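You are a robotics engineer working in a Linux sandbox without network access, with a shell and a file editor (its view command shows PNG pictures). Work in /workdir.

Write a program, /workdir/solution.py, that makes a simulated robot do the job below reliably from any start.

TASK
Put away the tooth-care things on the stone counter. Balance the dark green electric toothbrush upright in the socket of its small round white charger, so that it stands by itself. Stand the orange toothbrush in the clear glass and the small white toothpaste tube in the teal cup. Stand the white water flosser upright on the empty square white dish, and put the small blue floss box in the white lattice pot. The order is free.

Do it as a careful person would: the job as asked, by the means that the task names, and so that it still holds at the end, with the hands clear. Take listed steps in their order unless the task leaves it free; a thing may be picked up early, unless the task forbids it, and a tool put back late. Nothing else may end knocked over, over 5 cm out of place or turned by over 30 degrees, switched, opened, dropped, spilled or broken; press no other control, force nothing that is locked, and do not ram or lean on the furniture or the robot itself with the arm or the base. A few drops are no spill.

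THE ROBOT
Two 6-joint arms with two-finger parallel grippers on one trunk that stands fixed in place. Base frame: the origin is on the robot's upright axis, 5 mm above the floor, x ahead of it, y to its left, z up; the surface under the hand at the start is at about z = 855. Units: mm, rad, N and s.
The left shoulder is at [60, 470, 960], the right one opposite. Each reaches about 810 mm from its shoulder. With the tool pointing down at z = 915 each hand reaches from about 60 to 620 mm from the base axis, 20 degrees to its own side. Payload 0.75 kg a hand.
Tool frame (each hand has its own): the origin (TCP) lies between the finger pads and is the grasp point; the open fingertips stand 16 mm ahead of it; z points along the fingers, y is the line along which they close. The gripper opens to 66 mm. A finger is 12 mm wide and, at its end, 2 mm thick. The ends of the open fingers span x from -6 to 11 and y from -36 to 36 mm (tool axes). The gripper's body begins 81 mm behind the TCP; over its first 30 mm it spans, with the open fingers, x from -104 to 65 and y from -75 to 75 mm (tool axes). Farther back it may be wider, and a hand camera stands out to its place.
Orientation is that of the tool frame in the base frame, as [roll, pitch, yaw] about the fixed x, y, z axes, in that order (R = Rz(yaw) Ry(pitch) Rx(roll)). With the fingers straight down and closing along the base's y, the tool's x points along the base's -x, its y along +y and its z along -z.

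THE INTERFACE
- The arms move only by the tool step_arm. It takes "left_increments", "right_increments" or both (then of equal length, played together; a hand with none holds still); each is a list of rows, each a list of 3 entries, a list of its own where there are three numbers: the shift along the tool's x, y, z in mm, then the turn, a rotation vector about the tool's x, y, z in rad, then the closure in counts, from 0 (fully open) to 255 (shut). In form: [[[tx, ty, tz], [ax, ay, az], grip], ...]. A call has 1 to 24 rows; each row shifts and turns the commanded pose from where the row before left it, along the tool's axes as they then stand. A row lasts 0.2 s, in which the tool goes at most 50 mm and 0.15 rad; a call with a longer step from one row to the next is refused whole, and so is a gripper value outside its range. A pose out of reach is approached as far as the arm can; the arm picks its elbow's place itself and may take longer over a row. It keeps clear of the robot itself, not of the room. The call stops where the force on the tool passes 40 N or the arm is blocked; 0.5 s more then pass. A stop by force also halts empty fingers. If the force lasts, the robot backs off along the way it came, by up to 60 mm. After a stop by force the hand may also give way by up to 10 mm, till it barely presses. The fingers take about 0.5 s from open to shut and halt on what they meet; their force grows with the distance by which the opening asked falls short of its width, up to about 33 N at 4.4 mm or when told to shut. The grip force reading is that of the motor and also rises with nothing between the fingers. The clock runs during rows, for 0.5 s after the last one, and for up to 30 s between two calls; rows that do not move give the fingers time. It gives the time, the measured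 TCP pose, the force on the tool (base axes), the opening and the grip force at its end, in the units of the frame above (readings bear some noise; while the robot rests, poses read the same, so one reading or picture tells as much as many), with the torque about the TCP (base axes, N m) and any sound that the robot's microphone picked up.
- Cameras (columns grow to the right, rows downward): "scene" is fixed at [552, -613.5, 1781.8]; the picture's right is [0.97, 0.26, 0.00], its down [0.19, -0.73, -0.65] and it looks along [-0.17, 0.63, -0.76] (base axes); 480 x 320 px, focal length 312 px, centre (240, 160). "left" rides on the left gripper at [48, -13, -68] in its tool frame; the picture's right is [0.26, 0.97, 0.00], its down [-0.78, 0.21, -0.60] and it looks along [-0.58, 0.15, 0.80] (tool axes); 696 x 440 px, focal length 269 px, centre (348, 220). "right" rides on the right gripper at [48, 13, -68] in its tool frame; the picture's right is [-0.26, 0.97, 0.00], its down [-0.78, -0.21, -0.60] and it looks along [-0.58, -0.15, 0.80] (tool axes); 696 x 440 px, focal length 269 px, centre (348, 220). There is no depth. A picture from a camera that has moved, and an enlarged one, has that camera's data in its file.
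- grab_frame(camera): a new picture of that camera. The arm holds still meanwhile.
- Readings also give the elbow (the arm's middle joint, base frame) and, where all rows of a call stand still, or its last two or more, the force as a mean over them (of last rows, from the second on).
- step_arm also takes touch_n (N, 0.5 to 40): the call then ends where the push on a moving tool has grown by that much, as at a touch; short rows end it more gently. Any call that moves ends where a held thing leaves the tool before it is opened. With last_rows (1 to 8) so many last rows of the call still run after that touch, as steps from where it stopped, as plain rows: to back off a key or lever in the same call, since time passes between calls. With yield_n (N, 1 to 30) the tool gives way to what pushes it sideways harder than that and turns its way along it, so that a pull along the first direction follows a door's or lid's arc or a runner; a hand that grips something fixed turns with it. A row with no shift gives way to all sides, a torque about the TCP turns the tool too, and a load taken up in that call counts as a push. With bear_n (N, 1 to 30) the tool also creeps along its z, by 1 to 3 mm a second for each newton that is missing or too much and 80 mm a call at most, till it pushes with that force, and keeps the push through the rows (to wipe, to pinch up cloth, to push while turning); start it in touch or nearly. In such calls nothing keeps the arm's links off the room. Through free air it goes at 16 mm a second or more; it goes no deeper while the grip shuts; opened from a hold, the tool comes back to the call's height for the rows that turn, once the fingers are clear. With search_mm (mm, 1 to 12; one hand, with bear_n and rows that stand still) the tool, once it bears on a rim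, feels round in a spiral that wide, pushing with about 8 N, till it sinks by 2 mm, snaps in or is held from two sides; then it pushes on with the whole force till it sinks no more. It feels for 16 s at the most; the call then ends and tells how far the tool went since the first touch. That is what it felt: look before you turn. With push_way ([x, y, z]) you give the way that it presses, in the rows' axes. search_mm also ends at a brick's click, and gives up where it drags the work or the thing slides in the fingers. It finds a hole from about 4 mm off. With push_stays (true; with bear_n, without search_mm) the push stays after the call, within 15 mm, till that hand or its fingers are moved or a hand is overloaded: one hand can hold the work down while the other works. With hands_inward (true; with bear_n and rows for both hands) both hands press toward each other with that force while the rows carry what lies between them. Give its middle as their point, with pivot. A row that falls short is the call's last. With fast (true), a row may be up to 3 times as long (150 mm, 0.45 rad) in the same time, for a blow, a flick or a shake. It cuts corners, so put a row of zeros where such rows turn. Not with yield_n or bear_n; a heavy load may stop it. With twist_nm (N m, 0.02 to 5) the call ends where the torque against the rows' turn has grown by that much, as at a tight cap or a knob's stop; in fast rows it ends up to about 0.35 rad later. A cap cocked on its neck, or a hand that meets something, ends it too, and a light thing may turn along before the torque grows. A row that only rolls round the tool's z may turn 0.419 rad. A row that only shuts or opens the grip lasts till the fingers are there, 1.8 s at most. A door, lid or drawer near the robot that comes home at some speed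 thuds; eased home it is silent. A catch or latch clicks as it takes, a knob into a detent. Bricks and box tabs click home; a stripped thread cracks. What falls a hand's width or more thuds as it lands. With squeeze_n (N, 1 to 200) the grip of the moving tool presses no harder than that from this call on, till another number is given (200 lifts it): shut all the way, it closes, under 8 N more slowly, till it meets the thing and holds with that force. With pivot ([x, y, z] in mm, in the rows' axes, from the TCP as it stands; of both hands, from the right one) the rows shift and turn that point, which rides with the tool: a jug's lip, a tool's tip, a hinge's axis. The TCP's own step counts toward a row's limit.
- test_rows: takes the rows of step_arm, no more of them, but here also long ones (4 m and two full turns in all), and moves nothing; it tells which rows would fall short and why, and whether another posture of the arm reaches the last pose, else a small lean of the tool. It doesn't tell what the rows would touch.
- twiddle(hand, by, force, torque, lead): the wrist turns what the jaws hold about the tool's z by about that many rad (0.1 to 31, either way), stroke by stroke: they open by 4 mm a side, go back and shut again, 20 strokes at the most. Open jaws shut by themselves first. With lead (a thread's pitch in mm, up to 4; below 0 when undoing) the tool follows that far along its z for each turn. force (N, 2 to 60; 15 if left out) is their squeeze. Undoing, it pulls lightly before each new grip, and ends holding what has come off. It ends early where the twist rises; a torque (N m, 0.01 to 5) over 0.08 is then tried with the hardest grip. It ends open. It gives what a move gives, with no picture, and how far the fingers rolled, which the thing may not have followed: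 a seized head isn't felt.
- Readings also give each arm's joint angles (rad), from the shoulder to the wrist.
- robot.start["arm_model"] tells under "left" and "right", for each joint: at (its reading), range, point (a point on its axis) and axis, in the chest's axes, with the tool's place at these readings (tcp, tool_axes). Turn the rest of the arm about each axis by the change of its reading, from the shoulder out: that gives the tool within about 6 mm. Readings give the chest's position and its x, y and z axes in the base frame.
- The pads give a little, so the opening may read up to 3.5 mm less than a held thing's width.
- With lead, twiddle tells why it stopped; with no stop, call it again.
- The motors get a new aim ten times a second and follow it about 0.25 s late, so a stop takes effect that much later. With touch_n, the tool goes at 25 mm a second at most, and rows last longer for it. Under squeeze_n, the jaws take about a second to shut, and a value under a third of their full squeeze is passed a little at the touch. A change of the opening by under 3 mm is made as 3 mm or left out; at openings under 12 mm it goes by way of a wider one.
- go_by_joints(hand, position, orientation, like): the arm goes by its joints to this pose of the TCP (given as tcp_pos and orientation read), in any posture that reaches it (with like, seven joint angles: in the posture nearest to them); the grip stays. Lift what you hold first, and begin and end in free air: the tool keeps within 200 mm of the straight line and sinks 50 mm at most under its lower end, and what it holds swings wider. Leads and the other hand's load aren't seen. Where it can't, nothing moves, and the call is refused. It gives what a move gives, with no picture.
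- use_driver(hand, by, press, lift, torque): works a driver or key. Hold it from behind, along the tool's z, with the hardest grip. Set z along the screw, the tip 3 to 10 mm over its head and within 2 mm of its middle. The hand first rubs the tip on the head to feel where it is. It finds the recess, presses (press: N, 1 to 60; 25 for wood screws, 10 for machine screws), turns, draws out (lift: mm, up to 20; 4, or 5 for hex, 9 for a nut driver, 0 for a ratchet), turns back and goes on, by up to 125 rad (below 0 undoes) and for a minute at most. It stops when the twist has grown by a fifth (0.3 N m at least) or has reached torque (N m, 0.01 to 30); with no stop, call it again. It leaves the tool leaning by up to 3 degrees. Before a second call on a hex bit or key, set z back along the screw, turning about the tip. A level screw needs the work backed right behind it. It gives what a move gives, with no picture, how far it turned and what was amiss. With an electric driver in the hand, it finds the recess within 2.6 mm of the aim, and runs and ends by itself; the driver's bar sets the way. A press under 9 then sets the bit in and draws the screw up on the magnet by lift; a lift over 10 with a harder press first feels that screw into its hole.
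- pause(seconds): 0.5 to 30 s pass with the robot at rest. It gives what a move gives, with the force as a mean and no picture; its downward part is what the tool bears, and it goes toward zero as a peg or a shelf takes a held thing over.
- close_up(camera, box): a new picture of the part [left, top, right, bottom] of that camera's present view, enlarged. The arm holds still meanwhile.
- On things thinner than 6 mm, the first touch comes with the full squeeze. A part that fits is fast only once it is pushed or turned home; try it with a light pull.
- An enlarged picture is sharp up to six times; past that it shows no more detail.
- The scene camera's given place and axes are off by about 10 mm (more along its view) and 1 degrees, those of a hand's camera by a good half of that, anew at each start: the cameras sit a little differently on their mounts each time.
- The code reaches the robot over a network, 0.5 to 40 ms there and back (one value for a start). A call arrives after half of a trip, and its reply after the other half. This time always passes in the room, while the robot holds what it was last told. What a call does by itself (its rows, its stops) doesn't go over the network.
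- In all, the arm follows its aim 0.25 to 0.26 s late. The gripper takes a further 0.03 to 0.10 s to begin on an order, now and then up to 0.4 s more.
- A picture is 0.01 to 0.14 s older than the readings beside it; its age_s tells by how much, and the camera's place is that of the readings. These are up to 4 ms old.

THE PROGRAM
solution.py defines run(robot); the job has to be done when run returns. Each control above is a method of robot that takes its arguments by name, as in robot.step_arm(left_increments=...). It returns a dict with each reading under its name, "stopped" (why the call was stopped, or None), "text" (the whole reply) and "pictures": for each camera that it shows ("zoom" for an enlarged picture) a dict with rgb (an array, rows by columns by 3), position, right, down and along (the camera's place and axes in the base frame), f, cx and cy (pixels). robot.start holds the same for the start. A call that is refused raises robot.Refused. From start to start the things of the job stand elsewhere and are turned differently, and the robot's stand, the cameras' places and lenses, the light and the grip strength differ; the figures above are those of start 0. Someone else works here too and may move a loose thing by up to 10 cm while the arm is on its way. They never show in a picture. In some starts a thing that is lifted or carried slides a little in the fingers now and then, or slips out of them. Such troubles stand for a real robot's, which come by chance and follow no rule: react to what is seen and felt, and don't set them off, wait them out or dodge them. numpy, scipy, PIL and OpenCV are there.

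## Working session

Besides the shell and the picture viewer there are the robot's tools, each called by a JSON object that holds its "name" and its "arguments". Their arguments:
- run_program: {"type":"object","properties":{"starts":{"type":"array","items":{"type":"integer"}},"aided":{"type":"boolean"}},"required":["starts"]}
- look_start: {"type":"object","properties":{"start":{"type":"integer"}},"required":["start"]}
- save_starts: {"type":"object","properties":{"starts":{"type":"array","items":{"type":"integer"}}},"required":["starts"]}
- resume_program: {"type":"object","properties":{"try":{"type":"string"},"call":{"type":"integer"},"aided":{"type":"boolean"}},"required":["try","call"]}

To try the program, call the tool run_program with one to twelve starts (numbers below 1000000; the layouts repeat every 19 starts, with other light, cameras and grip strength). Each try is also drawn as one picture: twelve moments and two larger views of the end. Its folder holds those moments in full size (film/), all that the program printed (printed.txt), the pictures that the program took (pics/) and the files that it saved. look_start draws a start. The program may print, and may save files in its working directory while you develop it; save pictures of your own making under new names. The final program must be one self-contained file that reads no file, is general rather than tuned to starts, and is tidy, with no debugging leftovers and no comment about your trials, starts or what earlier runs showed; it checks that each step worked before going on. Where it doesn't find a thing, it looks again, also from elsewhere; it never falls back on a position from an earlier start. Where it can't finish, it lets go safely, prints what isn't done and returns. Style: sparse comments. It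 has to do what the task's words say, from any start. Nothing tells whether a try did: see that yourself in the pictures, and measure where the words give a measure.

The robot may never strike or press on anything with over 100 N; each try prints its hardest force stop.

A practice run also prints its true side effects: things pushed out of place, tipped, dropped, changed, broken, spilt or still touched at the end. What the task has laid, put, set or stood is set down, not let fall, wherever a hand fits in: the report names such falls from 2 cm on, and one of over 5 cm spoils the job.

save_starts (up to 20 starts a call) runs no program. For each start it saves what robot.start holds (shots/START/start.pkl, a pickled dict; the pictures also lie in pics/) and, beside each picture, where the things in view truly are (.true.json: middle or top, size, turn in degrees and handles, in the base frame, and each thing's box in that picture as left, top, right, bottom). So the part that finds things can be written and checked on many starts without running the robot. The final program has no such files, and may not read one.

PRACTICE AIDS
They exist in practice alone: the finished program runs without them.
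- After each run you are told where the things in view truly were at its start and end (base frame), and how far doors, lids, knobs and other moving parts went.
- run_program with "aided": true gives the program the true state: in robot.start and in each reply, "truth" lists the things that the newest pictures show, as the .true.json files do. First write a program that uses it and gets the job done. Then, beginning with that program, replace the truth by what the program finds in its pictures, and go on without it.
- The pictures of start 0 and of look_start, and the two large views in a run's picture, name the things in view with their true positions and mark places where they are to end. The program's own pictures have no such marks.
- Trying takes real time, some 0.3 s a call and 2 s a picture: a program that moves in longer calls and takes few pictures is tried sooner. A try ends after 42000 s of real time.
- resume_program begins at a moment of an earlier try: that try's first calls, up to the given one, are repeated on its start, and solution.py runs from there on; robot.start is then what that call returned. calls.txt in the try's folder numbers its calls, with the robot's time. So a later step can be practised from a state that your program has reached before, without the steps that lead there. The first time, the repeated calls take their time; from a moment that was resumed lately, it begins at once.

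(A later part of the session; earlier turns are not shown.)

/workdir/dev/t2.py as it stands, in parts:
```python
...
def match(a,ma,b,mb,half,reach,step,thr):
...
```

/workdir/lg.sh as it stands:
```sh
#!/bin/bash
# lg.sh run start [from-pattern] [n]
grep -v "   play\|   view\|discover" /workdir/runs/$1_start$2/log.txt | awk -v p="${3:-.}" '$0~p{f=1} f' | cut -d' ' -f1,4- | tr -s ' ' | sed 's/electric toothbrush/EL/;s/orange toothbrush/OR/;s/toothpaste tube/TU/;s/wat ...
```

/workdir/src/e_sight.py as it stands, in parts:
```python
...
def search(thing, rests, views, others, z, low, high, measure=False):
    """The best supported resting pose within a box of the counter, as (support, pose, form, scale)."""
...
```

```bash
cd /workdir && cat src/h_job.py
```

```text
# ---------------------------------------------------------------- keeping track of the things

COUNTER = np.array([280, -700]), np.array([780, 720])
VANTAGES = [(320, 1200, (450, 270, 90)), (400, 1230, (490, 320, 150)), (280, 1170, (400, 220, 40))]
LOOSE = np.array([.15, .15, .15, 5, 5, 3, 1e-6])


def outline(thing):
    return apply(thing.pose, thing.points)


def best(scored):
    return max(scored, key=lambda pair: pair[0])


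class Tracker:
    def __init__(self, rig, things, views):
        self.rig, self.things, self.z = rig, things, rig.stone.z
        self.match = {}  # how well each thing's shape matched when it was first found
        self.stowed = set()
        for vantage in VANTAGES[1:] + [None]:
            for thing in things:
                if thing.pose is None:
                    self.discover(thing, views)
            if vantage and len(self.match) < len(things):
                views = views + rig.survey(*vantage)

    def discover(self, thing, views):
        for rests in [thing.rests] if thing.rests is ON_SIDE else [thing.rests[:1], thing.rests]:
            support, pose, *shape = search(thing, rests, views, self.things, self.z, *COUNTER, measure=True)
            note('discover', thing.name, support, shape)
            if support > thing.least_support:
                self.match[thing], thing.pose = support, pose
                return thing.shape_as(*shape)

    def find(self, thing, views, near=None):
        box = COUNTER if near is None else (near[:2] - 125, near[:2] + 125)
        support, pose, *_ = search(thing, thing.rests, views, self.things, self.z, *box)
        pose is not None and note('find', thing, pose, views, support, self.match[thing])
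        if support < .7 * self.match[thing]:
            return False
        thing.pose = pose
        return True

    def refit(self, thing, views, measure=False):
        """Corrects a resting thing's pose. False if it is not there, None if its place is out of sight."""
        pose = thing.pose.copy()
        if lean(pose) < .1:
            pose[2, 3] = self.z
        sighting = Sighting(thing, pose, views, self.things, .6)
        _, pose = sighting.best_shift(pose, level_shifts(6, 1), .004)
        pose, grown = sighting.fit(pose, freedom(thing, pose, size=measure), (2.5, 1.5))
        scale = thing.scale
        if measure:
            thing.shape_as(thing.form, scale * grown)
        support, sight = sighting.support(pose)
        (measure or support < .6 * self.match[thing]) and note('refit', thing, pose, views, support, sight, thing.scale)
        there = None if sight < .35 else bool(support > .5 * self.match[thing])
        if there:
            thing.pose = pose
        elif measure:
            thing.shape_as(thing.form, scale)
        return there

    def refit_held(self, arm, thing, views):
        """Follows a thing that may have slid or swung between the pads."""
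        sighting = Sighting(thing, thing.pose, views, self.things, .6, 35.)
        pads = arm.pose @ frame(p=(PAD + TIP) / 2)
        slides = level_shifts(20, 2)[:, [0, 2, 1]] @ pads[:3, :3].T
        guesses = []
        for swing in rad([0, -5, 5, -10, 10, -16, 16, -23, 23, -30, 30]):
            score, pose = sighting.best_shift(pads @ frame(rot_y(swing)) @ inv(pads) @ thing.pose, slides, .003)
            guesses.append((score - .2 * abs(swing), pose))
        pose, _ = sighting.fit(best(guesses)[1], np.array([.04, .15, .05, 3, 1, 3, 1e-6]), (4., 2.5, 1.5), pads)
        support, sight = sighting.support(pose)
        note('held', thing, pose, views, support, sight)
        if sight > .3 and support < .3 * self.match[thing]:
            raise Setback('it is not seen in the fingers')
        if sight > .3:
            thing.pose = pose

    def in_holder(self, thing, holder, views):
        """Whether the thing is seen on the holder's floor."""
        floor = seated(np.eye(4), holder)
        sighting = Sighting(thing, floor, views, self.things, .8, 70., 5)

        def guesses():
            if thing.pose is not None:
                yield thing.pose
            for tilt in thing.leans:
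                yaws = ALL_ROUND[::6] if tilt and thing.symmetry else [0]
                poses = [thing.resting(rot_z(rad(toward)) @ rot_y(tilt) @ rot_z(rad(yaw)), *floor[:3, 3])
                         for toward in (ALL_ROUND if thing.symmetry else [0]) for yaw in yaws]
                yield best(sighting.best_shift(pose, level_shifts(27, 3)) for pose in poses)[1]

        for pose in guesses():
            pose, _ = sighting.fit(pose, LOOSE, (7., 4., 2.5, 1.5))
            support, sight = sighting.support(pose)
            points = apply(inv(floor) @ pose, thing.points)
            foot = points[points[:, 2] < points[:, 2].min() + 4].mean(0)
            note('in', thing, pose, views, support, sight, foot)
            if (support > .6 * self.match[thing] and sight > .25 and norm(foot[:2]) < holder.mouth
                    and points[:, 2].min() < holder.rim / 5 + 2 and lean(pose) < max(thing.leans) + .15):
                thing.pose = pose
                return True
        return False

    def review(self, *but):
        """Looks whether all that stands on the counter is still in its place; returns the things that are not."""
        views, moved = [self.rig.overview()] + self.rig.look()[0], []
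        for thing in self.things:
            if thing.pose is not None and thing not in but and thing not in self.stowed:
                before = thing.place
                if self.refit(thing, views) is False:
                    self.find(thing, views, before)
                if norm(thing.place - before) > 5:
                    moved.append(thing)
        note('review', [t.name for t in moved])
        return moved

    def recount(self, holders):
        """Looks over the whole counter from above, and from elsewhere while anything is missing."""
        views, missing = [self.rig.overview()], sorted(self.match, key=lambda thing: thing in holders)
        for vantage in VANTAGES:
            views += self.rig.survey(*vantage)
            missing = [thing for thing in missing if not self.place_of(thing, holders.get(thing), views)]
            if not missing:
                break
        for thing in missing:
            thing.pose = None
        note('recount', [t.name for t in missing])

    def place_of(self, thing, holder, views):
        if thing.pose is not None and thing not in self.stowed and outline(thing)[:, 2].min() < self.z + 3:
            if self.refit(thing, views):
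                return True
        if holder and holder.pose is not None and self.in_holder(thing, holder, views):
            self.stowed.add(thing)
            return True
        self.stowed.discard(thing)
        return self.find(thing, views)


# ---------------------------------------------------------------- one thing's way

class Transfer:
    def __init__(self, rig, tracker, room, thing, plan):
        self.rig, self.tracker, self.room, self.thing, self.plan = rig, tracker, room, thing, plan
        self.arm, self.grasp = plan.arm, None

    def go(self, arm, T, opening):
        load = self.thing if self.grasp is not None and arm is self.arm else None
        way = route(self.room, arm, arm.posture(T)[0], opening, load, self.grasp)
        if way is None:
            raise Setback('there is no clear way')
        self.rig.follow({arm: way}, 20. if load else 32.)

    def post_watcher(self):
        """Brings the idle hand to where its camera sees both ends of the way."""
        arm, watcher, room = self.arm, self.rig.other(self.arm), self.room
        ends = np.array([self.thing.pose, seated(self.plan.goal, self.plan.holder)])
        spots = ends[:, :3, 3] + 20 * UP
        places = combinations((250, 330, 410), watcher.side * np.arange(40, 520, 60), room.z + np.array([200, 330])).T
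        T = np.array([watcher.looking(place, spots.mean(0) + 60 * UP) for place in places])
        busy = arm.posture(ends @ self.plan.grasp)[0]
        _, fore, hand = arm.links(np.r_[busy, [arm.q]], arm.base())
        innermost = (watcher.side * np.concatenate([apply(hand, HAND_POINTS), apply(fore, FOREARM_POINTS)], 1)[..., 1]).max()
        cost = strain(watcher, np.stack([T, T], 1)) + room.crowding(watcher, T[:, None], 0., None)
        cost += squeezed((watcher.side * apply(T, np.r_[HAND_POINTS, finger_points(0.)])[..., 1]).min(1) - innermost, 70, 160)
        eyes = (T @ watcher.mount)[:, :3, 3]
        standing = [(part, thing.pose) for thing in room.placed(self.thing, self.plan.holder) for part in thing.parts]
        for spot, q, weight in zip(spots, busy, (1, 2)):
            hidden = np.any([np.less(*stretch_inside(part.planes - [0, 0, 0, 15], apply(inv(S), eyes), apply(inv(S), spot)))
                             for part, S in arm.solids(q) + standing if part.distance(apply(inv(S), spot)) > 16], 0)
            cost += weight * (2 * hidden + norm(eyes - spot, axis=1) / 400
                              + (unit(eyes - spot) @ unit(self.rig.scene.T[:3, 3] - spot)) ** 4)
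        watcher.closure = closure(3)
        self.go(watcher, T[cost.argmin()] if cost.min() < np.inf else watcher.tool(HOME), 3.)

    def reach(self):
        """Brings the open fingers around the thing. False if something has been moved meanwhile."""
        rig, arm, thing, plan = self.rig, self.arm, self.thing, self.plan
        arm.closure = closure(wide_open(plan.width))
        self.go(arm, backed(thing.pose @ plan.grasp, APPROACH), wide_open(plan.width))
        if self.tracker.review():
            return False
        for distance in 22, 0:
            before = thing.place
            _, (views,) = rig.look(outline(thing))
            if not self.tracker.refit(thing, views, measure=True):
                raise Setback('it is not where it was')
            if norm(thing.place - before) > 5:
                return False
            rig.slide(arm, backed(thing.pose @ plan.grasp, distance), speed=5 + distance / 5)
            rig.settle(arm)
        return True

    def grab(self):
        rig, arm, thing = self.rig, self.arm, self.thing
        rig.grip(arm, 0, thing.squeeze)
        note('gripped', arm.opening, self.plan.width)
        if abs(arm.opening - self.plan.width) > 4.5:
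            rig.grip(arm, wide_open(self.plan.width))
            raise Setback('the fingers missed it')
        self.plan = self.plan._replace(width=arm.opening)
        self.grasp = inv(thing.pose) @ arm.pose
        rig.slide(arm, shifted(arm.pose, LIFT * UP))

    def holding(self):
        return self.grasp is not None and self.arm.opening > max(1., self.plan.width / 4)

    def watch(self):
        """Looks at the thing in the hand and at its holder; returns how far its foot is from the goal."""
        thing, holder = self.thing, self.plan.holder
        if not self.holding():
            raise Setback('it slipped out')
        thing.pose = self.arm.pose @ inv(self.grasp)
        _, (views, *more) = self.rig.look(*[outline(t) for t in (thing, holder) if t])
        self.tracker.refit_held(self.arm, thing, views)
        self.grasp = inv(thing.pose) @ self.arm.pose
        if holder and self.tracker.refit(holder, more[0]) is False and holder not in self.tracker.review(thing):
            raise Setback(f'the {holder.name} is not where it was')
        note('miss', (thing.pose - self.goal())[:3, 3])
        return (thing.pose - self.goal())[:3, 3]

    def goal(self, height=0.):
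        return seated(self.plan.goal, self.plan.holder, height)

    def aim_for(self, holder):
        """Chooses the goal anew for the grasp as it now is; without a holder, on the counter."""
        goals = self.thing.goals() if holder else free_poses(self.room, self.thing, self.thing.rests)
        plan = next(puts(self.room, self.thing, [self.plan._replace(cost=0, grasp=self.grasp)], holder, *goals), None)
        if plan is None:
            raise Setback('it cannot be set down as it is held')
        self.plan = plan

    def bring(self, pose, speed=9., within=1.5):
        self.rig.slide(self.arm, pose @ self.grasp, speed=speed)
        self.rig.settle(self.arm, within, inv(self.grasp)[:3, 3])

    def hover(self):
        """Carries the thing to above its goal."""
        for _ in range(8):
            place = self.goal()
            miss = self.watch()
            if np.greater(apart(self.grasp, self.plan.grasp), (4, .08)).any() or apart(place, self.goal())[0] > 5:
                self.aim_for(self.plan.holder)
                miss = (self.thing.pose - self.goal())[:3, 3]
            above = self.goal(rise(self.thing, self.goal(), self.plan.holder))
            distance, angle = apart(above, self.thing.pose)
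            if norm(miss[:2]) < 2.5 and distance < 8 and angle < .06:
                return
            if distance > 10 or angle > .1:
                self.go(self.arm, above @ self.grasp, self.plan.width)
            else:
                self.bring(above)
        raise Setback('it does not come to rest above its goal')

    def enter_socket(self):
        """Dips the lower edge of the tilted foot into the socket and draws it against the wall."""
        rim = self.plan.holder.rim - self.plan.holder.floor
        back = unit((self.arm.shoulder - self.thing.place) * [1, 1, 0])

        def leaning(tilt, shift, height):
            T = shifted(self.goal(height), shift * back)
            return frame(turn(np.cross(UP, back) * tilt) @ T[:3, :3], T[:3, 3])
        start = leaning(.15, -3, rim + 9)
        for _ in range(4):
            self.bring(start, 6., 1.2)
            self.watch()
            if norm((self.thing.pose - start)[:2, 3]) < 1.5:
                break
        way = leaning(.15, -3, rim - 2), leaning(.15, 2.5, rim - 4), leaning(.08, 1, rim - 9), leaning(0, 0, 3)
        self.rig.slide(self.arm, *[T @ self.grasp for T in way], speed=2.5)

    def lower(self):
        """True once the thing stands on its goal."""
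        if isinstance(self.plan.holder, Charger):
            self.enter_socket()
        else:
            for height in [45, 10] if self.thing.pose[2, 3] > self.goal(70)[2, 3] else [10]:
                self.bring(self.goal(height), 7., 2.)
                self.watch()
        self.rig.slide(self.arm, self.goal(-2) @ self.grasp, speed=3.)
        self.rig.settle(self.arm, 3.5, inv(self.grasp)[:3, 3], rounds=1)
        return self.watch()[2] < 3.5

    def let_go(self):
        rig, arm, room = self.rig, self.arm, self.room
        openings = np.linspace(wide_open(self.plan.width), ajar(self.plan.width), 5)
        gaps = room.gap(apply(arm.pose, finger_points(openings)), room.placed(self.thing))
        arm.drag, arm.trim, arm.target = 0 * arm.drag, 0 * arm.trim, arm.motors
        self.grasp = None
        rig.grip(arm, openings[np.argmax(gaps.clip(max=5))])
        rig.slide(arm, *way_out(arm.pose, depth_in(self.plan.holder, arm.pose)), speed=6.)

    def set_down(self):
        for _ in range(5):
            self.hover()
            if self.lower():
                return self.let_go()
            self.rig.slide(self.arm, shifted(self.arm.pose, rise(self.thing, self.thing.pose, self.plan.holder) * UP))
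        raise Setback('it does not go down to its goal')

    def carry_out(self):
        self.post_watcher()
        if self.reach():
            self.grab()
            self.set_down()
            wide, (views,) = self.rig.look(outline(self.thing))
            if self.plan.holder and self.tracker.in_holder(self.thing, self.plan.holder, views):
                self.tracker.stowed.add(self.thing)
            elif self.plan.holder or not self.tracker.refit(self.thing, views):
                raise Setback('it is not seen where it was set down')
        self.go(self.arm, self.arm.tool(HOME), self.arm.opening)

    def abandon(self):
        """Sets down what is still held and takes both hands out of the way."""
        rig, arm = self.rig, self.arm
        for each in rig.arms:
            if not each.aligned:
                with contextlib.suppress(Setback, rig.robot.Refused):
                    rig.slide(each, shifted(each.pose, 35 * unit(UP - .5 * each.pose[:3, 2])))
                    rig.realign(each)
        if self.holding():
            with contextlib.suppress(Setback):
                self.thing.pose = arm.pose @ inv(self.grasp)
                self.aim_for(None)
                self.set_down()
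        if self.holding():
            with contextlib.suppress(Setback):
                self.thing.pose = arm.pose @ inv(self.grasp)
                rig.slide(arm, shifted(arm.pose, (self.room.z - outline(self.thing)[:, 2].min()) * UP), touch_n=8)
            with contextlib.suppress(Setback):
                self.let_go()
        self.grasp = None
        for each in arm, rig.other(arm):
            try:
                self.go(each, each.tool(HOME), each.opening)
            except Setback:
                with contextlib.suppress(Setback):
                    rig.slide(each, shifted(each.pose, 120 * unit(UP - .5 * each.pose[:3, 2])))
                rig.swing({each: HOME})
            if not each.aligned:
                rig.realign(each)


# ---------------------------------------------------------------- the job

def next_step(room, tasks):
    """The first thing that can be put away with ease, else the easiest, with its plan."""
    options = []
    for planner, easy in (direct_plan, 5), (detour, 0):
        for thing, holder in tasks:
            plan = planner(room, thing, holder)
            note('plan', thing.name, planner.__name__, plan and (plan.arm.name, round(plan.cost, 1)))
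            if plan and plan.cost < easy:
                return thing, plan
            if plan:
                options.append((thing, plan))
    return min(options, key=lambda option: option[1].cost, default=None)


def put_away(rig, things, holders):
    views = rig.calibrate()
    tracker = Tracker(rig, things, views)
    room = Room(rig.stone.z, things, rig.arms, views)
    attempts, counted = collections.Counter(), False
    while True:
        step = next_step(room, [(thing, holder) for thing, holder in holders.items()
                                if thing not in tracker.stowed and attempts[thing] < 8
                                and thing.pose is not None and holder.pose is not None])
        if step is None and counted:
            return tracker.stowed
        counted = False
        if step:
            attempts[step[0]] += 1
            transfer = Transfer(rig, tracker, room, *step)
            try:
                transfer.carry_out()
                continue
            except Setback as setback:
                print(f'{step[0].name}: {setback}')
                note('SETBACK', step[0].name, setback)
                transfer.abandon()
        else:
            for arm in rig.arms:
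                rig.follow({arm: route(room, arm, HOME, arm.opening)})
        tracker.recount(holders)
        counted = True


def run(robot):
    things = cup, electric, orange, box, flosser, pot, dish, tube, charger, glass = [
        kind() for kind in (Cup, ElectricBrush, OrangeBrush, FlossBox, Flosser, Pot, Dish, Tube, Charger, Glass)]
    holders = {electric: charger, tube: cup, box: pot, orange: glass, flosser: dish}
    stowed = put_away(Rig(robot), things, holders)
    for thing, holder in holders.items():
        if thing not in stowed:
            print(f'Not done: the {thing.name} is not in the {holder.name}.')
```

View /workdir/runs/013_start21/film.png

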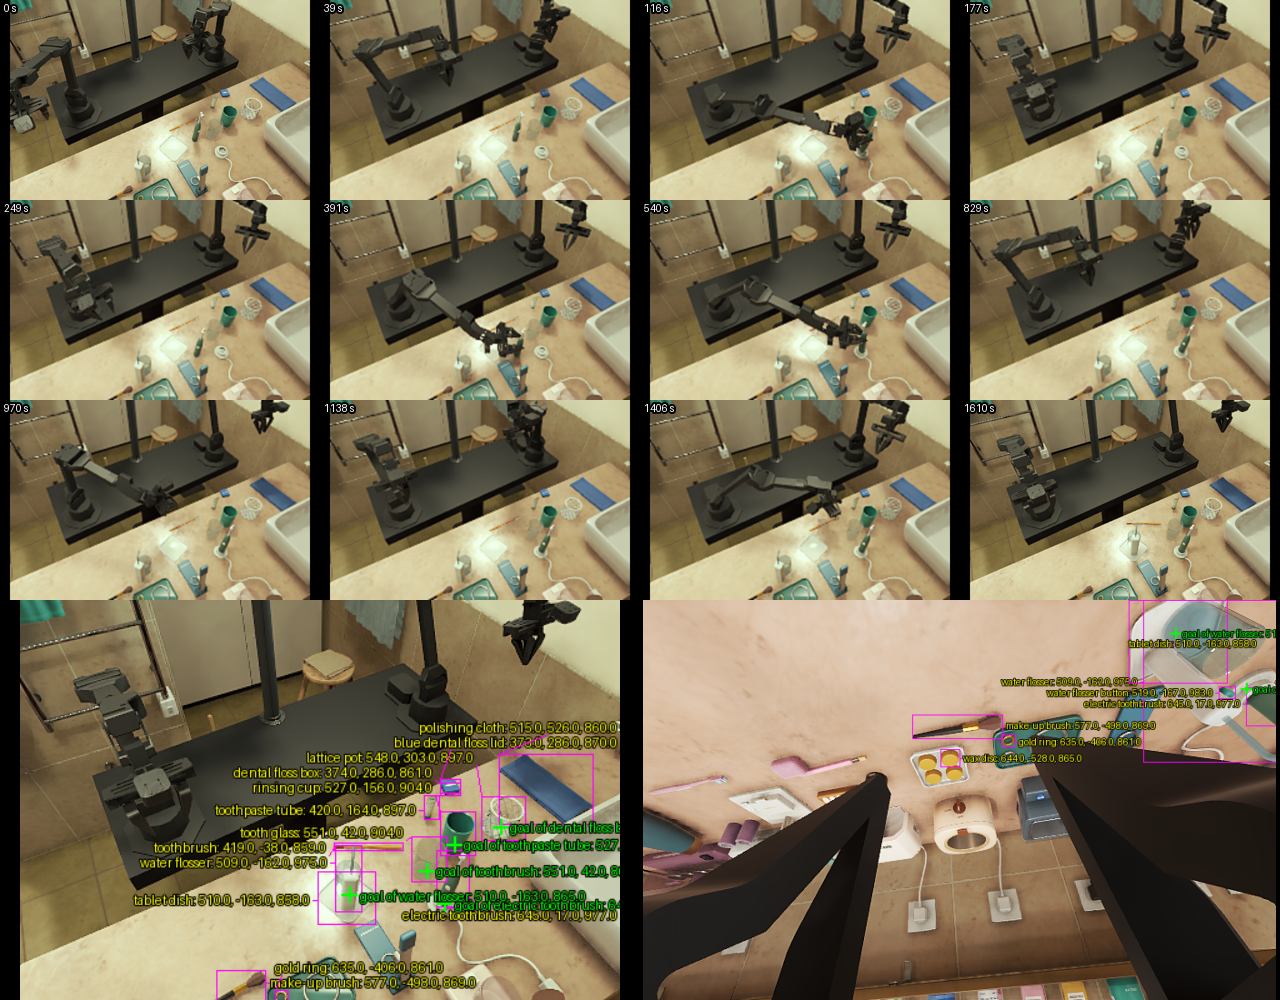

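```bash
cd /workdir && ls runs/013_start21 | head; cat runs/013_start21/printed.txt | head -40; W=150 ./lg.sh 013 21 . 45
```

```text
calls.txt
film
film.png
fits
log.txt
pics
printed.txt
replies.pkl
solution.py
electric toothbrush: it does not come to rest above its goal
electric toothbrush: it does not come to rest above its goal
electric toothbrush: it does not come to rest above its goal
electric toothbrush: it does not come to rest above its goal
toothpaste tube: the fingers missed it
toothpaste tube: the fingers missed it
toothpaste tube: the fingers missed it
toothpaste tube: the fingers missed it
toothpaste tube: the fingers missed it
toothpaste tube: the fingers missed it
toothpaste tube: the fingers missed it
toothpaste tube: the fingers missed it
floss box: the fingers missed it
floss box: the fingers missed it
floss box: the fingers missed it
floss box: the fingers missed it
floss box: the fingers missed it
floss box: the fingers missed it
floss box: the fingers missed it
floss box: the fingers missed it
orange toothbrush: the glass is not where it was
orange toothbrush: the glass is not where it was
Not done: the toothpaste tube is not in the teal cup.
Not done: the floss box is not in the lattice pot.
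Not done: the orange toothbrush is not in the glass.
48 plan EL direct_plan ('right', (0.5))
65 review []
69 refit #1 EL [524.1 -51.6 964.5] moved [-0. -0.1 -0.4] 0.0° lean 0.0 foot -0.0 0.78 2.33 1.00 | true [0.1 -7.6 -0.5] 0 854.00
78 refit #2 EL [524.3 -51.8 965. ] moved [0.2 -0.2 0.3] 0.0° lean 0.0 foot 0.3 0.82 1.98 1.00 | true [0.3 -7.8 0. ] 0 854.00
81 gripped 26.00 26.00
88 held #3 EL [525.7 -52.8 989. ] moved [1. -0.7 0.5] 0.6° lean 1.5 foot 24.0 0.83 1.45 | true [0.7 -7.8 -1. ] 1 878.00
88 miss [-122.8 -64.9 11.7]
95 held #4 EL [651. 7.5 992.6] moved [0.8 -0.9 -1.6] 0.4° lean 1.6 foot 27.6 0.83 1.74 | true [2. -9.5 -1.4] 1 882.00
95 miss [0.7 -4.8 15.4]
102 held #5 EL [649.8 9.5 998. ] moved [-0.9 0.7 0.3] 1.5° lean 1.6 foot 32.9 0.83 1.72 | true [1.8 -9.5 -2. ] 1 888.00
102 miss [-0.3 -3. 20.9]
109 held #6 EL [651.2 8.1 997.7] moved [0.2 -0.8 -1.1] 0.7° lean 0.9 foot 32.8 0.82 1.69 | true [2.2 -9.9 -1.3] 1 888.00
109 miss [1.5 -3.2 20.6]
116 held #7 EL [650.9 7.2 997.3] moved [0.1 -2.3 -1.1] 0.6° lean 0.9 foot 32.4 0.79 1.65 | true [2.9 -10.8 -1.7] 1 888.00
116 miss [0.3 -3.6 20.1]
123 held #8 EL [649.8 9.3 999.2] moved [-1.4 0.6 0.4] 2.3° lean 1.7 foot 34.0 0.80 1.64 | true [1.8 -9.7 -0.8] 2 889.00
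123 miss [0.3 -3.3 21.8]
130 held #9 EL [652.7 11.4 990.5] moved [1.4 2.1 -2.6] 1.6° lean 3.1 foot 25.1 0.77 1.69 | true [1.7 -9.6 -4.5] 3 883.00
130 miss [1. -3.7 13.4]
137 held #10 EL [651.1 7.6 1001.6] moved [-0.2 -2. 3.4] 0.8° lean 1.1 foot 36.6 0.82 1.64 | true [2.1 -9.4 -1.4] 1 891.00
137 miss [1. -4.1 24.5]
142 SETBACK EL it does not come to rest above its goal
146 held #11 EL [647.7 10.5 1002.8] moved [-0.8 -0.7 -0.9] 1.7° lean 1.1 foot 37.8 0.78 1.61 | true [2.7 -10.5 -1.2] 2 892.00
146 miss [55.7 100.4 38.1]
151 held #12 EL [595.2 -90.1 979.8] moved [2.6 2.1 1.5] 0.8° lean 1.7 foot 14.7 0.77 1.87 | true [0.2 -10.1 -1.2] 2 869.00
151 miss [2.8 -1.3 15.1]
156 held #13 EL [592.8 -92.3 978.8] moved [-0.7 1.5 0.4] 0.2° lean 1.5 foot 13.7 0.82 1.86 | true [-0.2 -8.3 -0.2] 2 868.00
156 miss [0.4 -3.2 14.1]
161 held #14 EL [592.8 -93.7 977.3] moved [0.2 0.2 0.2] 0.7° lean 1.7 foot 12.2 0.82 1.87 | true [-0.2 -8.7 -0.7] 2 866.00
161 miss [-0.3 -4.8 12.6]
166 held #15 EL [592.8 -93.8 977.7] moved [-0.2 -0.1 0.2] 0.3° lean 1.7 foot 12.5 0.81 1.87 | true [-0.2 -8.8 -0.3] 2 867.00
166 miss [0.3 -5. 13. ]
171 held #16 EL [593.7 -93.1 979.7] moved [0.2 0.1 0.3] 0.1° lean 1.3 foot 14.7 0.82 1.85 | true [-0.3 -8.1 -0.3] 1 869.00
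171 miss [1.4 -3.6 15. ]
176 held #17 EL [592.5 -93.5 977.7] moved [-0.1 -0.2 -0.4] 0.6° lean 1.8 foot 12.6 0.81 1.87 | true [-0.5 -8.5 -0.3] 2 867.00
176 miss [-0.5 -4.9 13. ]
181 held #18 EL [593. -93.2 978.5] moved [-0.1 0.1 0.1] 0.3° lean 1.3 foot 13.4 0.81 1.85 | true [-0. -8.2 -0.5] 1 867.00
181 miss [0. -3.6 13.7]
183 TEXT stopped in row 1 (right hand): the force on the tool changed by as much as was asked; the commanded pose now lies on the row's line, as far a
211 in #19 EL [590.6 -96.4 965.1] moved [-1.8 -3.3 -12.5] 8.2° lean 0.4 foot 0.3 0.86 1.44 [-59. -106.5 -11.6] | true [-0.4 -8.4 0.1] 0 854.00
211 in #20 EL [622.1 27. 978.1] moved [29.7 120.1 0.5] 60.1° lean 0.9 foot 13.1 -0.00 3.40 [-29.2 17. 1.4] | true [31.1 115. 13.1] 0 854.00
211 find #21 EL [590.7 -96.6 965.1] moved [-1.7 -3.4 -12.5] 60.3° lean 0.0 foot 0.4 0.84 0.81 | true [-0.3 -8.6 0.1] 0 854.00
211 recount []
211 plan EL direct_plan ('right', (0.9))
229 refit #22 glass [552.7 34. 904.2] moved [-0.1 -0.1 0.2] 0.0° lean 0.0 foot 0.1 0.22 2.76 1.00 | true [1.7 -8. 0.2] 0 854.00
```

```bash
cd /workdir && grep "play l" runs/013_start21/log.txt | head -8 | cut -c1-250; echo; grep "play r" runs/013_start21/log.txt | sed -n 8,24p | cut -c1-250; head -30 runs/013_start21/calls.txt | cut -c1-200
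```

```text
49 79s r340    play l 10 [ 410.  284. 1186.] err [0.4 4.4 1.8] jerr [-17.3  -6.1   4.2  13.9   2.4  -8.6] lead [ 19.3  12.7 -14.2] drag [ 1.  1. -1.] q [ 21 -23 160  59 126 -86] w 2.20
188 155s r494    play l 10 [ 342.  475. 1175.] err [-3.8  4.4 -2.1] jerr [-30.4 -10.3  14.3  20.9   1.7 -18.9] lead [ 28.4  -2.6 -10.3] drag [-1. -1.  1.] q [ -5 -41 162   3 164  -2] w 2.20
202 159s r502    play l 4 [ 316.  456. 1200.] err [-3.9  5.6 -0.1] jerr [-41.6 -11.1   5.7  28.    7.3 -23.4] lead [43.6  2.5 -1.7] drag [ 1. -1.  1.] q [  6 -55 168  -2 158   8] w 2.20
205 162s r508    play l 11 [ 316.  274. 1202.] err [-3.8  4.   2.1] jerr [ -1.5 -19.2  10.6   5.    1.2   2.1] lead [  3.5  26.4 -20.6] drag [ 1.  1. -1.] q [ 86 -27 146 -36 166  80] w 2.20
208 166s r513    play l 10 [ 318.   92. 1204.] err [-1.6  2.   4.5] jerr [ 1.9 -7.6 -3.8 -1.7  4.2  3.3] lead [ 0.1 11.1 -6.2] drag [ 1.  1. -1.] q [115  35  67 -47 192  96] w 2.20
211 170s r520    play l 17 [ 341.  475. 1177.] err [-4.4  4.  -0.2] jerr [-26.6 -11.3   8.9  17.1   6.2 -12.7] lead [24.6 -1.7 -4.9] drag [-1. -1.  1.] q [ -5 -41 162   2 164  -2] w 2.20
212 177s r532    play l 10 [ 406.  287. 1185.] err [-3.7  6.6  0.9] jerr [-18.5 -18.8  15.4   7.6   8.6  -0.9] lead [ 20.5  25.6 -11.4] drag [1. 1. 1.] q [ 20 -27 166  60 119 -84] w 2.20
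359 255s r721    play l 10 [ 338.  478. 1180.] err [-7.1  7.   3.1] jerr [-45.7 -22.3   8.   28.2   8.1 -32.3] lead [ 43.7   9.3 -18. ] drag [-1. -1. -1.] q [ -7 -42 161   3 165  -4] w 2.20

80 94s r364    play r 1 [524. -51. 974.] err [0.2 0.1 0.5] jerr [  2.5  -4.9  -4.9 -21.7  -4.8  11. ] lead [  2.7 -51.6   0.6] drag [ 1. -1. -1.] q [  46   89   88  123  130 -172] w 49.80
81 95s r366    play r 2 [525. -51. 975.] err [ 0.7 -0.   1.2] jerr [  1.9  -5.6  -4.8 -19.9  -5.8   9.8] lead [  3.2 -51.    0.5] drag [ 1. -1. -1.] q [  46   89   88  123  130 -172] w 26.00
82 97s r368    play r 5 [525. -51. 998.] err [ 0.3 -0.1 -1.5] jerr [  2.3   1.2  -9.9 -22.3  -0.2  10.5] lead [  2.6 -56.3   5. ] drag [ 1. -1. -1.] q [  46   87   82  119  132 -165] w 26.00
89 103s r380    play r 19 [ 651.   10. 1004.] err [  0.9  -0.7 -14.7] jerr [ -1.4  22.8 -14.4 -25.5  18.9   9.4] lead [  4.1 -25.2  19.7] drag [1. 1. 1.] q [ 62 101  52  68  52 -79] w 25.80
96 105s r386    play r 1 [ 652.   10. 1007.] err [  1.1  -0.3 -11.2] jerr [  1.   14.2  -2.4 -21.4   1.2   5.3] lead [  1.6 -16.6  -6.4] drag [ 1.  1. -1.] q [ 62 101  51  67  52 -78] w 25.80
103 107s r392    play r 2 [ 652.   10. 1008.] err [ 1.7 -0.3 -9.9] jerr [  0.4  19.5 -16.5 -27.1   7.4  11.3] lead [ -2.4 -21.8   7.7] drag [-1.  1. -1.] q [ 61 103  47  70  56 -81] w 25.80
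110 109s r397    play r 2 [ 652.   11. 1008.] err [  1.4   0.3 -10.3] jerr [  0.6  25.3 -27.  -26.6  13.6  14.9] lead [ -2.6 -27.5  18.1] drag [-1.  1. -1.] q [ 61 106  42  69  59 -79] w 25.80
117 110s r403    play r 2 [ 653.   11. 1009.] err [  1.7  -0.4 -10.1] jerr [  0.2  25.6 -29.9 -33.5  16.4  18.7] lead [  2.3 -27.7  20.9] drag [ 1.  1. -1.] q [ 61 107  39  64  60 -76] w 25.80
124 113s r409    play r 7 [ 655.   12. 1001.] err [  1.7   0.2 -16. ] jerr [  0.6  27.4 -15.9 -26.2  10.    9.4] lead [  1.8 -72.6  20.7] drag [ 1. -1.  1.] q [ 65  99  55  47  43 -57] w 25.80
131 116s r417    play r 8 [ 652.   11. 1010.] err [  1.8   0.4 -10.7] jerr [  1.8  28.4 -35.  -45.2  15.   29. ] lead [ -3.8 -29.7  25.5] drag [-1.  1. -1.] q [ 60 105  43  75  59 -86] w 25.80
138 119s r423    play r 4 [ 653.   11. 1008.] err [  2.1  -0.3 -10.6] jerr [ -0.1  30.6 -38.7 -38.4  17.7  27.8] lead [ -1.8 -32.   29.1] drag [-1.  1. -1.] q [ 60 108  38  74  61 -85] w 25.80
139 119s r424    play r 1 [ 653.   12. 1012.] err [ 1.5 -0.  -5.9] jerr [ -0.   31.4 -52.9 -42.2  26.   29.4] lead [ -1.9 -76.5  43.3] drag [-1. -1. -1.] q [ 60 109  36  74  62 -85] w 25.80
140 120s r425    play r 1 [ 653.   12. 1012.] err [ 1.7 -0.3 -6.1] jerr [ -0.1  31.6 -53.6 -46.1  26.5  34.8] lead [  2.3 -83.4  44.1] drag [ 1. -1. -1.] q [ 60 109  36  73  62 -84] w 25.80
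141 121s r426    play r 1 [ 651.   14. 1016.] err [-0.3  1.9 -2.4] jerr [  3.5  28.2 -55.8 -43.9  26.8  26.3] lead [  2.3 -86.2  46.3] drag [ 1. -1. -1.] q [ 60 108  36  73  62 -85] w 25.80
142 122s r427    play r 1 [ 650.   14. 1013.] err [-1.2  1.9 -5. ] jerr [  4.   21.2 -37.  -39.1  23.3  23.2] lead [  2.8 -83.4  41.5] drag [ 1. -1.  1.] q [ 60 107  38  74  62 -85] w 25.80
147 128s r439    play r 24 [595. -89. 987.] err [  0.6   0.  -11.5] jerr [  0.7  16.7  -3.7 -33.2  -5.2  13. ] lead [ -2.1 -54.6   7.8] drag [-1. -1.  1.] q [  54   54  145  166   31 -187] w 25.80
152 130s r444    play r 2 [594. -93. 986.] err [  1.6  -1.6 -11.4] jerr [ -0.9  15.4  -0.4 -16.4  -9.5   1.3] lead [  3.7 -52.8   4.4] drag [ 1. -1.  1.] q [  54   53  148  173   29 -192] w 25.80
1 0.1 s close_up
2 0.1 s close_up
3 0.1 s close_up
4 0.1 s close_up
5 0.2 s close_up
6 0.2 s close_up
7 0.2 s close_up
8 0.2 s close_up
9 0.3 s close_up
10 0.3 s close_up
11 0.3 s close_up
12 0.3 s close_up
13 0.4 s close_up
14 4.5 s step_arm
15 4.5 s grab_frame
16 4.6 s grab_frame
17 7.7 s step_arm
18 7.7 s grab_frame
19 7.8 s grab_frame
20 11.9 s step_arm
21 11.9 s grab_frame
22 12.0 s grab_frame
23 13.9 s step_arm
24 13.9 s grab_frame
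25 14.0 s grab_frame
26 17.5 s step_arm
27 17.6 s grab_frame
28 17.6 s grab_frame
29 20.7 s step_arm
30 20.8 s grab_frame
```

```bash
cd /workdir && cat > /tmp/r.py <<'E'
import pickle,sys,numpy as np
f=open(sys.argv[1]+'/replies.pkl','rb'); s=pickle.load(f); print(s['left_joint angles'],s['right_joint angles'])
for i in range(1,int(sys.argv[3])):
    n,r=pickle.load(f)
    if i>=int(sys.argv[2]) and n=='step_arm': print(i,r['left_joint angles'],r['right_joint angles'],[l for l in r['text'].split('\n') if not l.startswith(('left_','right_','chest','time'))])
E
python3 /tmp/r.py runs/013_start21 1 52 | cut -c1-420
```

```text
[1.045, 0.258, 0.0, 0.956, -0.002, 1.937, 1.045] [-0.672, -0.257, 0.0, 1.606, -0.003, 1.82, -0.674]
14 [0.99, -0.354, 0.0, 1.67, -0.119, 1.258, 0.213] [1.005, -0.337, 0.0, 1.669, -0.141, 1.269, 0.22] ["left joints allow a turn about the tool's z of: [3.142, -2.793]", "right joints allow a turn about the tool's z of: [2.793, -3.142]"]
17 [0.642, -0.108, 0.0, 1.415, -0.066, 1.316, -1.171] [0.66, -0.098, 0.0, 1.414, -0.093, 1.318, -1.164] ["left joints allow a turn about the tool's z of: [1.745, -4.189]", "right joints allow a turn about the tool's z of: [4.189, -1.745]"]
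20 [-0.169, 0.421, 0.0, 0.916, 1.014, 1.646, -2.705] [-0.159, 0.424, 0.0, 0.902, 0.99, 1.646, -2.697] ["left joints allow a turn about the tool's z of: [0.349, -5.76]", "right joints allow a turn about the tool's z of: [5.76, -0.349]"]
23 [-0.342, 0.234, 0.0, 1.086, 0.796, 1.808, -2.208] [-0.328, 0.232, 0.0, 1.072, 0.775, 1.805, -2.201] ["left joints allow a turn about the tool's z of: [0.698, -5.236]", "right joints allow a turn about the tool's z of: [5.236, -0.873]"]
26 [-0.335, -0.517, 0.0, 1.726, 0.41, 1.663, -0.731] [-0.295, -0.517, 0.0, 1.714, 0.377, 1.662, -0.705] ["left joints allow a turn about the tool's z of: [2.269, -3.665]", "right joints allow a turn about the tool's z of: [3.665, -2.269]"]
29 [-0.175, -0.597, 0.0, 1.836, 0.408, 1.536, 0.785] [-0.126, -0.597, 0.0, 1.826, 0.368, 1.529, 0.824] ["left joints allow a turn about the tool's z of: [3.84, -2.269]", "right joints allow a turn about the tool's z of: [2.094, -3.84]"]
32 [-0.115, -0.501, 0.0, 1.817, 1.009, 1.431, 1.48] [-0.08, -0.503, 0.0, 1.808, 0.97, 1.412, 1.492] ["left joints allow a turn about the tool's z of: [4.538, -1.571]", "right joints allow a turn about the tool's z of: [1.571, -4.538]"]
35 [1.312, -0.37, 0.0, 1.635, -0.501, 1.484, 2.381] [1.319, -0.346, 0.0, 1.627, -0.508, 1.496, 2.384] ["left joints allow a turn about the tool's z of: [5.411, -0.524]", "right joints allow a turn about the tool's z of: [0.524, -5.411]"]
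38 [-0.028, -0.401, 0.0, 1.606, 0.03, 1.592, -0.017] [0.016, -0.396, 0.0, 1.592, -0.016, 1.602, 0.012] ["left joints allow a turn about the tool's z of: [2.967, -2.967]", "right joints allow a turn about the tool's z of: [2.967, -2.967]"]
39 [0.086, -0.543, 0.0, 1.676, -0.026, 1.522, 0.084] [1.168, 0.353, 0.0, 0.691, -0.478, 1.869, 0.965] ["left joints allow a turn about the tool's z of: [3.142, -2.967]", "right joints allow a turn about the tool's z of: [2.094, -4.014]"]
42 [0.866, -0.269, 0.0, 1.456, -0.356, 1.611, 0.789] [0.897, -0.246, 0.0, 1.449, -0.387, 1.623, 0.806] ["left joints allow a turn about the tool's z of: [3.84, -2.269]", "right joints allow a turn about the tool's z of: [2.269, -3.84]"]
45 [1.157, 0.335, 0.0, 0.689, -0.466, 1.859, 0.969] [0.147, -0.534, 0.0, 1.663, -0.079, 1.534, 0.129] ["left joints allow a turn about the tool's z of: [4.014, -2.094]", "right joints allow a turn about the tool's z of: [2.793, -3.142]"]
48 [-0.026, -0.398, 0.0, 1.6, 0.024, 1.6, -0.021] [0.01, -0.398, 0.0, 1.595, -0.012, 1.597, 0.005] ["left joints allow a turn about the tool's z of: [2.967, -2.967]", "right joints allow a turn about the tool's z of: [2.967, -2.967]"]
49 [0.206, -0.225, 0.0, 1.599, 0.592, 1.258, -0.86] [0.01, -0.398, 0.0, 1.595, -0.012, 1.597, 0.005] ["left joints allow a turn about the tool's z of: [2.094, -3.84]"]
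50 [0.206, -0.225, 0.0, 1.599, 0.592, 1.258, -0.86] [0.365, 0.838, 0.0, 0.92, 1.211, 1.384, -1.737] ["right joints allow a turn about the tool's z of: [4.712, -1.222]"]
```

```bash
cd /workdir && for s in 21 19 23; do echo start $s; python3 - $s <<'E'
import re,sys
for l in open('runs/013_start%s/log.txt'%sys.argv[1]):
    m=re.match(r'(\d+) (\d+)s.*play (\w) (\d+) \[(.*?)\] err \[(.*?)\] jerr \[(.*?)\].* q \[(.*?)\]',l)
    if m:
        q=[int(x) for x in m[8].split()]
        if abs(q[1]+40)<5 and abs(q[2]-160)<5 and abs(q[4]-160)<8: print(m[1],m[3],m[6].split(),end='; ')
print()
E
done | tr -d "'" | cut -c1-2500
```

```text
start 21
186 r [-0., -3.5, 0.8]; 188 l [-3.8, 4.4, -2.1]; 211 l [-4.4, 4., -0.2]; 211 r [2., 0., -2.8]; 357 r [0.1, 0.3, 8.]; 359 l [-7.1, 7., 3.1]; 382 l [-7.2, 5.1, 4.2]; 382 r [2.3, 0.2, -2.2]; 527 r [-0.2, -0.5, 7.8]; 529 l [-8.2, 7.6, 8.9]; 552 l [-8.1, 7.3, 7.5]; 552 r [2.2, 0.4, -3.9]; 699 l [-9.5, 8.2, 11.8]; 722 l [-9.9, 7.9, 11.2]; 722 r [1.9, -0., -3.3]; 856 r [-0.5, -0.5, -5.9]; 895 l [-9.8, 8.8, 11.8]; 896 r [0.3, 0., -6.7]; 919 l [-9.8, 8.2, 12.5]; 919 r [-0.7, -0.9, -6.5]; 957 l [-10.7, 7.4, 12.5]; 958 r [-0.8, 0.4, -5.9]; 981 l [-9.9, 6.3, 12.5]; 981 r [-0.1, -0.5, -5.3]; 1019 l [-8.5, 7.4, 12.1]; 1020 r [0.1, -0.6, -6.]; 1043 l [-9.8, 7., 12.7]; 1043 r [0.1, -0.6, -6.7]; 1081 l [-9.6, 7.5, 12.4]; 1082 r [0.4, -0.4, -6.5]; 1105 l [-9.4, 6.3, 12.4]; 1105 r [0.1, -0.9, -5.5]; 1143 l [-9.3, 6.7, 12.7]; 1144 r [0.4, -0., -6.5]; 1167 l [-9.2, 6.5, 12.3]; 1167 r [0.2, -0.9, -5.8]; 1205 l [-8.3, 7.6, 12.4]; 1206 r [-0.9, 0.1, -6.]; 1229 l [-8.7, 6.3, 13.3]; 1229 r [-0.6, -0., -6.1]; 1267 l [-9., 7.3, 13.1]; 1268 r [-0.6, 0.6, -5.6]; 1291 l [-8.6, 6.9, 14.1]; 1291 r [-0.7, -0.3, -5.2]; 1329 l [-8.5, 6.9, 13.]; 1330 r [-1.4, -0.2, -3.8];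 1353 l [-9.4, 7., 13.9]; 1353 r [-1.6, 0.8, -5.5]; 1392 l [-8., 7.3, 13.3]; 1393 r [-1.1, 1.4, -6.5]; 1416 l [-8.6, 8.1, 14.7]; 1416 r [-1.6, 0.3, -5.9]; 1455 l [-9.3, 8.6, 8.4]; 1456 r [-1., 1.1, -6.2]; 1479 l [-8.8, 8.1, 14.1]; 1479 r [-2.1, 0.2, -5.5]; 1518 l [-10., 8.6, 8.8]; 1519 r [-2.2, 0.4, -6.9]; 1542 l [-9.6, 8.1, 14.5]; 1542 r [-2.2, 0.1, -6.7]; 1581 r [-1.4, 0.7, -6.9]; 1604 l [-9.4, 7.9, 14.6]; 1604 r [-1.8, -0.3, -6.9]; 1643 l [-8.6, 8.6, 14.5]; 1644 r [-2.7, 0.4, -6.7]; 1667 l [-8.8, 8.6, 15.2]; 1667 r [-2.8, 0.1, -6.3]; 1706 r [-1., 0.1, -6.7]; 1729 l [-8., 8.8, 16.2]; 1729 r [-2.4, 0.2, -7.]; 1769 r [-2.2, 0.4, -6.9]; 1792 r [-2., -0.5, -6.9]; 1830 l [-7.5, 9.3, 15.2]; 1831 r [-1.3, 0.3, -6.9]; 1854 r [-1.4, 0.8, -7.4]; 1957 r [-0.2, 0.6, -8.]; 1958 l [-8.3, 8.2, 16.3]; 1981 r [-1.3, 0.5, -7.7]; 2061 r [-1.2, 0.8, -7.5]; 2085 r [-1.2, -0.1, -7.3]; 2173 r [-0.2, 0.7, -9.]; 2174 l [-7.1, 9.6, 16.3]; 2175 r [-0.5, 0.6, -9.]; 2198 r [-1.2, 0.3, -7.8]; 
start 19
135 l [0.3, -0.5, -0.6]; 213 l [-2.1, 1.4, 3.1]; 215 r [-0.4, -3.2, 3.5]; 240 l [2., -2.5, -3.7]; 240 r [-2.2, -2.8, 2.5]; 264 l [2.5, 0.2, -2.1]; 265 r [-0.9, -2.4, 2.1]; 290 l [1.3, -0.1, -3.4]; 290 r [-1.2, -3.1, 4.5]; 300 l [1.6, -0.9, -3.9]; 300 r [-0., -4.2, 2.2]; 374 l [1.7, -0.9, -5.2]; 480 l [0.7, -1.5, -3.8]; 562 r [-0.4, -4.3, 1.1]; 563 l [1.7, -1.9, -5.3]; 564 r [-0.5, -4.1, 1.]; 589 l [1.1, -1.6, -4.4]; 589 r [-1.4, -3.5, 1.7]; 599 l [-0.1, -2.1, -2.4]; 599 r [0.2, -4.1, 0.7]; 609 l [-0.2, -1.6, -4.5]; 609 r [-1.2, -2.9, 2.5]; 
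start 23
123 l [1.6, 1., 1.3]; 207 l [0.2, 0.9, 1.6]; 273 l [0.6, 2., 0.3]; 275 r [0.8, 0.5, 0.1]; 297 l [-0.4, 1.1, 0.9]; 297 r [0.7, 0.1, 0.2]; 307 l [0.2, 2.3, 1.4]; 307 r [0.3, 0.2, -0.]; 317 l [0.6, 2.7, 0.9]; 317 r [-0.2, 0.1, 0.6]; 476 l [0.3, 2.3, 1.1]; 543 r [1.1, -0.2, -0.7]; 544 l [0.6, 2.1, 0.6]; 545 r [0.1, -0.1, -0.7]; 567 l [0.5, 1.6, 1.3]; 567 r [-0.2, -0.1, 0.1]; 577 l [0.9, 1.1, 2.8]; 577 r [0.6, 0.2, -0.7]; 587 l [0.6, 2.3, 2.2]; 587 r [1.1, -0.4, 0.2]; 
```

```bash
cd /workdir && cat > /tmp/r.py <<'E'
import pickle,sys,numpy as np,collections,re
C=collections.Counter(); first={}
for s in (19,20,21,23,27,31):
  f=open('runs/013_start%d/replies.pkl'%s,'rb'); pickle.load(f); i=0
  while True:
    try: n,r=pickle.load(f)
    except EOFError: break
    i+=1
    if isinstance(r,str): print(r); continue
    for l in r['text'].split('\n'):
        k=n+' '+re.sub(r'-?[\d.]+','#',l)[:260]; C[k]+=1; first.setdefault(k,(s,i))
    if (s,i)==(21,89): print(r.keys()); print(r['text'])
for k,v in C.items():
    if not re.search(r' (left|right)_|chest|time',k): print(v,first[k],k)
E
python3 /tmp/r.py | cut -c1-330
```

```text
dict_keys(['stopped', 'text', 'time', 'left_tcp_pos', 'left_orientation', 'left_ft_force', 'left_wrist_torque', 'left_grip_width', 'left_finger_force', 'left_joint angles', 'left_elbow', 'right_tcp_pos', 'right_orientation', 'right_ft_force', 'right_wrist_torque', 'right_grip_width', 'right_finger_force', 'right_joint angles', '
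time: 102.7
left_tcp_pos: [406.8, 289.0, 1182.2]
left_orientation: [-3.107, 0.777, 2.126]
left_ft_force: [-9.0, 2.7, -6.1]
left_wrist_torque: [0.27, 0.36, -0.16]
left_grip_width: 2.2
left_finger_force: 0.1
left_joint angles: [0.206, -0.225, 0.0, 1.599, 0.592, 1.258, -0.86]
left_elbow: [50.8, 472.0, 1265.8]
right_tcp_pos: [645.6, 20.9, 1008.9]
right_orientation: [-2.999, 1.202, -2.031]
right_ft_force: [-12.5, -8.7, 1.0]
right_wrist_torque: [-0.13, 0.36, 0.32]
right_grip_width: 25.8
right_finger_force: 32.8
right_joint angles: [0.616, 1.011, 0.0, 0.522, 0.679, 0.524, -0.791]
right_elbow: [292.9, -305.0, 1068.9]
right joints allow a turn about the tool's z of: [3.84, -2.269]
chest position: [0.1, -0.2, 960.2]
chest axes: [[1.0, 0.0, -0.0001], [0.0, 1.0, 0.0], [0.0001, 0.0, 1.0]]
950 (19, 16) step_arm left joints allow a turn about the tool's z of: [#, #]
721 (19, 16) step_arm right joints allow a turn about the tool's z of: [#, #]
1248 (19, 17) grab_frame taken
1 (19, 210) step_arm stopped in row # (left hand): the force on the tool changed by as much as was asked; the commanded pose now lies on the row's line, as far along as the tool got
1 (20, 171) step_arm stopped in row # (left hand): the held thing left the tool; the commanded pose is now the measured one
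1 (20, 401) step_arm heard: thud, thud, thud
4 (21, 183) step_arm stopped in row # (right hand): the force on the tool changed by as much as was asked; the commanded pose now lies on the row's line, as far along as the tool got
```

```bash
cd /workdir && awk '$1>=857 && $1<=896' runs/013_start21/log.txt | grep -v "   view" | cut -d' ' -f1,4- | tr -s ' ' | cut -c1-200
```

```text
857 play r 17 [ 408. -102. 1046.] err [-1.7 -2.2 -8. ] jerr [-1. 1.9 19.2 6.1 -5.3 -9.2] lead [ 3. 2.7 -15.2] drag [1. 1. 1.] q [ 62 9 180 100 66 -135] w 2.50
859 play l 25 [ 406. 148. 1007.] err [-0.4 4.9 18.2] jerr [ -3.2 -36.2 -1.2 -6.5 13.7 7.2] lead [ 5.2 37.7 -8.8] drag [ 1. 1. -1.] q [ 87 49 109 -32 173 199] w 31.10
874 review []
878 refit #105 toothpaste tube [415.1 158.2 896.7] moved [ 0.3 -0.1 0. ] 1.6° lean 0.0 foot 0.2 0.84 2.67 0.99 | true [ 4.1 -5.8 -0.3] 0 854.00
879 play l 6 [412. 156. 976.] err [-0.6 4.2 18.9] jerr [ -1.9 -42.9 7.2 -6.9 8.3 7. ] lead [-0.1 44.4 -3.2] drag [-1. 1. 1.] q [ 84 50 117 -31 165 208] w 31.10
880 play l 1 [412. 156. 976.] err [-0.6 4.2 18.9] jerr [ -2.4 -43.2 7.5 -5.5 7.4 6.6] lead [ 0.4 44.7 -3.5] drag [-1. 1. 1.] q [ 84 50 117 -31 165 208] w 31.10
881 play l 1 [412. 156. 976.] err [-0.6 4.2 18.9] jerr [ -2.4 -43.2 7.5 -5.5 7.4 6.6] lead [ 0.4 44.7 -3.5] drag [-1. 1. 1.] q [ 84 50 117 -31 165 208] w 31.10
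882 play l 1 [412. 156. 976.] err [-0.6 4.2 18.9] jerr [ -2.2 -43. 7.4 -6.2 7.8 6.8] lead [ 0.2 44.4 -3.4] drag [-1. 1. 1.] q [ 84 50 117 -31 165 208] w 31.10
883 play l 1 [412. 156. 976.] err [-0.6 4.2 18.9] jerr [ -2.2 -43. 7.4 -6.2 7.8 6.8] lead [ 0.2 44.4 -3.4] drag [-1. 1. 1.] q [ 84 50 117 -31 165 208] w 31.10
887 refit #106 toothpaste tube [414.8 158.5 896.4] moved [-0.3 0.3 -0.3] 0.2° lean 0.0 foot -0.1 0.84 2.62 0.99 | true [ 3.8 -5.5 -0.6] 0 854.00
888 play l 7 [416. 164. 955.] err [ 0.7 4.4 19.1] jerr [ -5.1 -40. 1.3 -4.8 14. 5.2] lead [3.1 3.6 2.7] drag [-1. -1. 1.] q [ 82 50 124 -31 158 208] w 31.10
889 play l 1 [416. 164. 955.] err [ 0.7 4.4 18.6] jerr [ -5.1 -39.8 2.6 -4.8 12.5 5.5] lead [3.1 3.3 1.4] drag [-1. -1. 1.] q [ 82 50 124 -31 158 208] w 31.10
890 play l 1 [416. 164. 955.] err [ 0.7 4.4 18.6] jerr [ -5.1 -39.8 2.6 -4.8 12.5 5.5] lead [3.1 3.3 1.4] drag [-1. -1. 1.] q [ 82 50 124 -31 158 208] w 31.10
891 play l 1 [416. 164. 955.] err [ 0.7 4.4 18.6] jerr [ -5.1 -39.8 2.6 -4.8 12.5 5.5] lead [3.1 3.3 1.4] drag [-1. -1. 1.] q [ 82 50 124 -31 158 208] w 31.10
892 play l 1 [416. 164. 955.] err [ 0.7 4.4 18.6] jerr [ -5.1 -39.8 2.6 -4.8 12.5 5.5] lead [3.1 3.3 1.4] drag [-1. -1. 1.] q [ 82 50 124 -31 158 208] w 31.10
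893 play l 2 [416. 164. 955.] err [ 0.5 4.8 18.3] jerr [ -4.8 -45.3 12.5 -6.5 2.9 10.8] lead [ 2.8 8.8 -8.5] drag [-1. -1. 1.] q [ 82 50 125 -31 157 209] w 1.70
893 gripped 1.70 7
894 play l 2 [416. 164. 955.] err [ 0.8 4.8 18.3] jerr [ -4.4 -45. 12.5 -8.6 2.5 12.9] lead [ 2.4 8.6 -8.5] drag [-1. -1. 1.] q [ 82 50 125 -31 157 209] w 31.60
894 SETBACK toothpaste tube the fingers missed it
895 play l 20 [ 336. 480. 1189.] err [-9.8 8.8 11.8] jerr [-57.1 -31.2 -12.3 34.7 19.4 -28.3] lead [55.1 18.2 16.3] drag [-1. -1. 1.] q [ -8 -43 159 4 166 -3] w 31.60
896 play r 17 [ 345. -471. 1176.] err [ 0.3 0. -6.7] jerr [ -3.3 -3. 24.7 4.9 -15.6 -3.1] lead [ 1.3 -9.6 -34.7] drag [-1. -1. -1.] q [ 2 -41 162 0 155 -3] w 2.50
```

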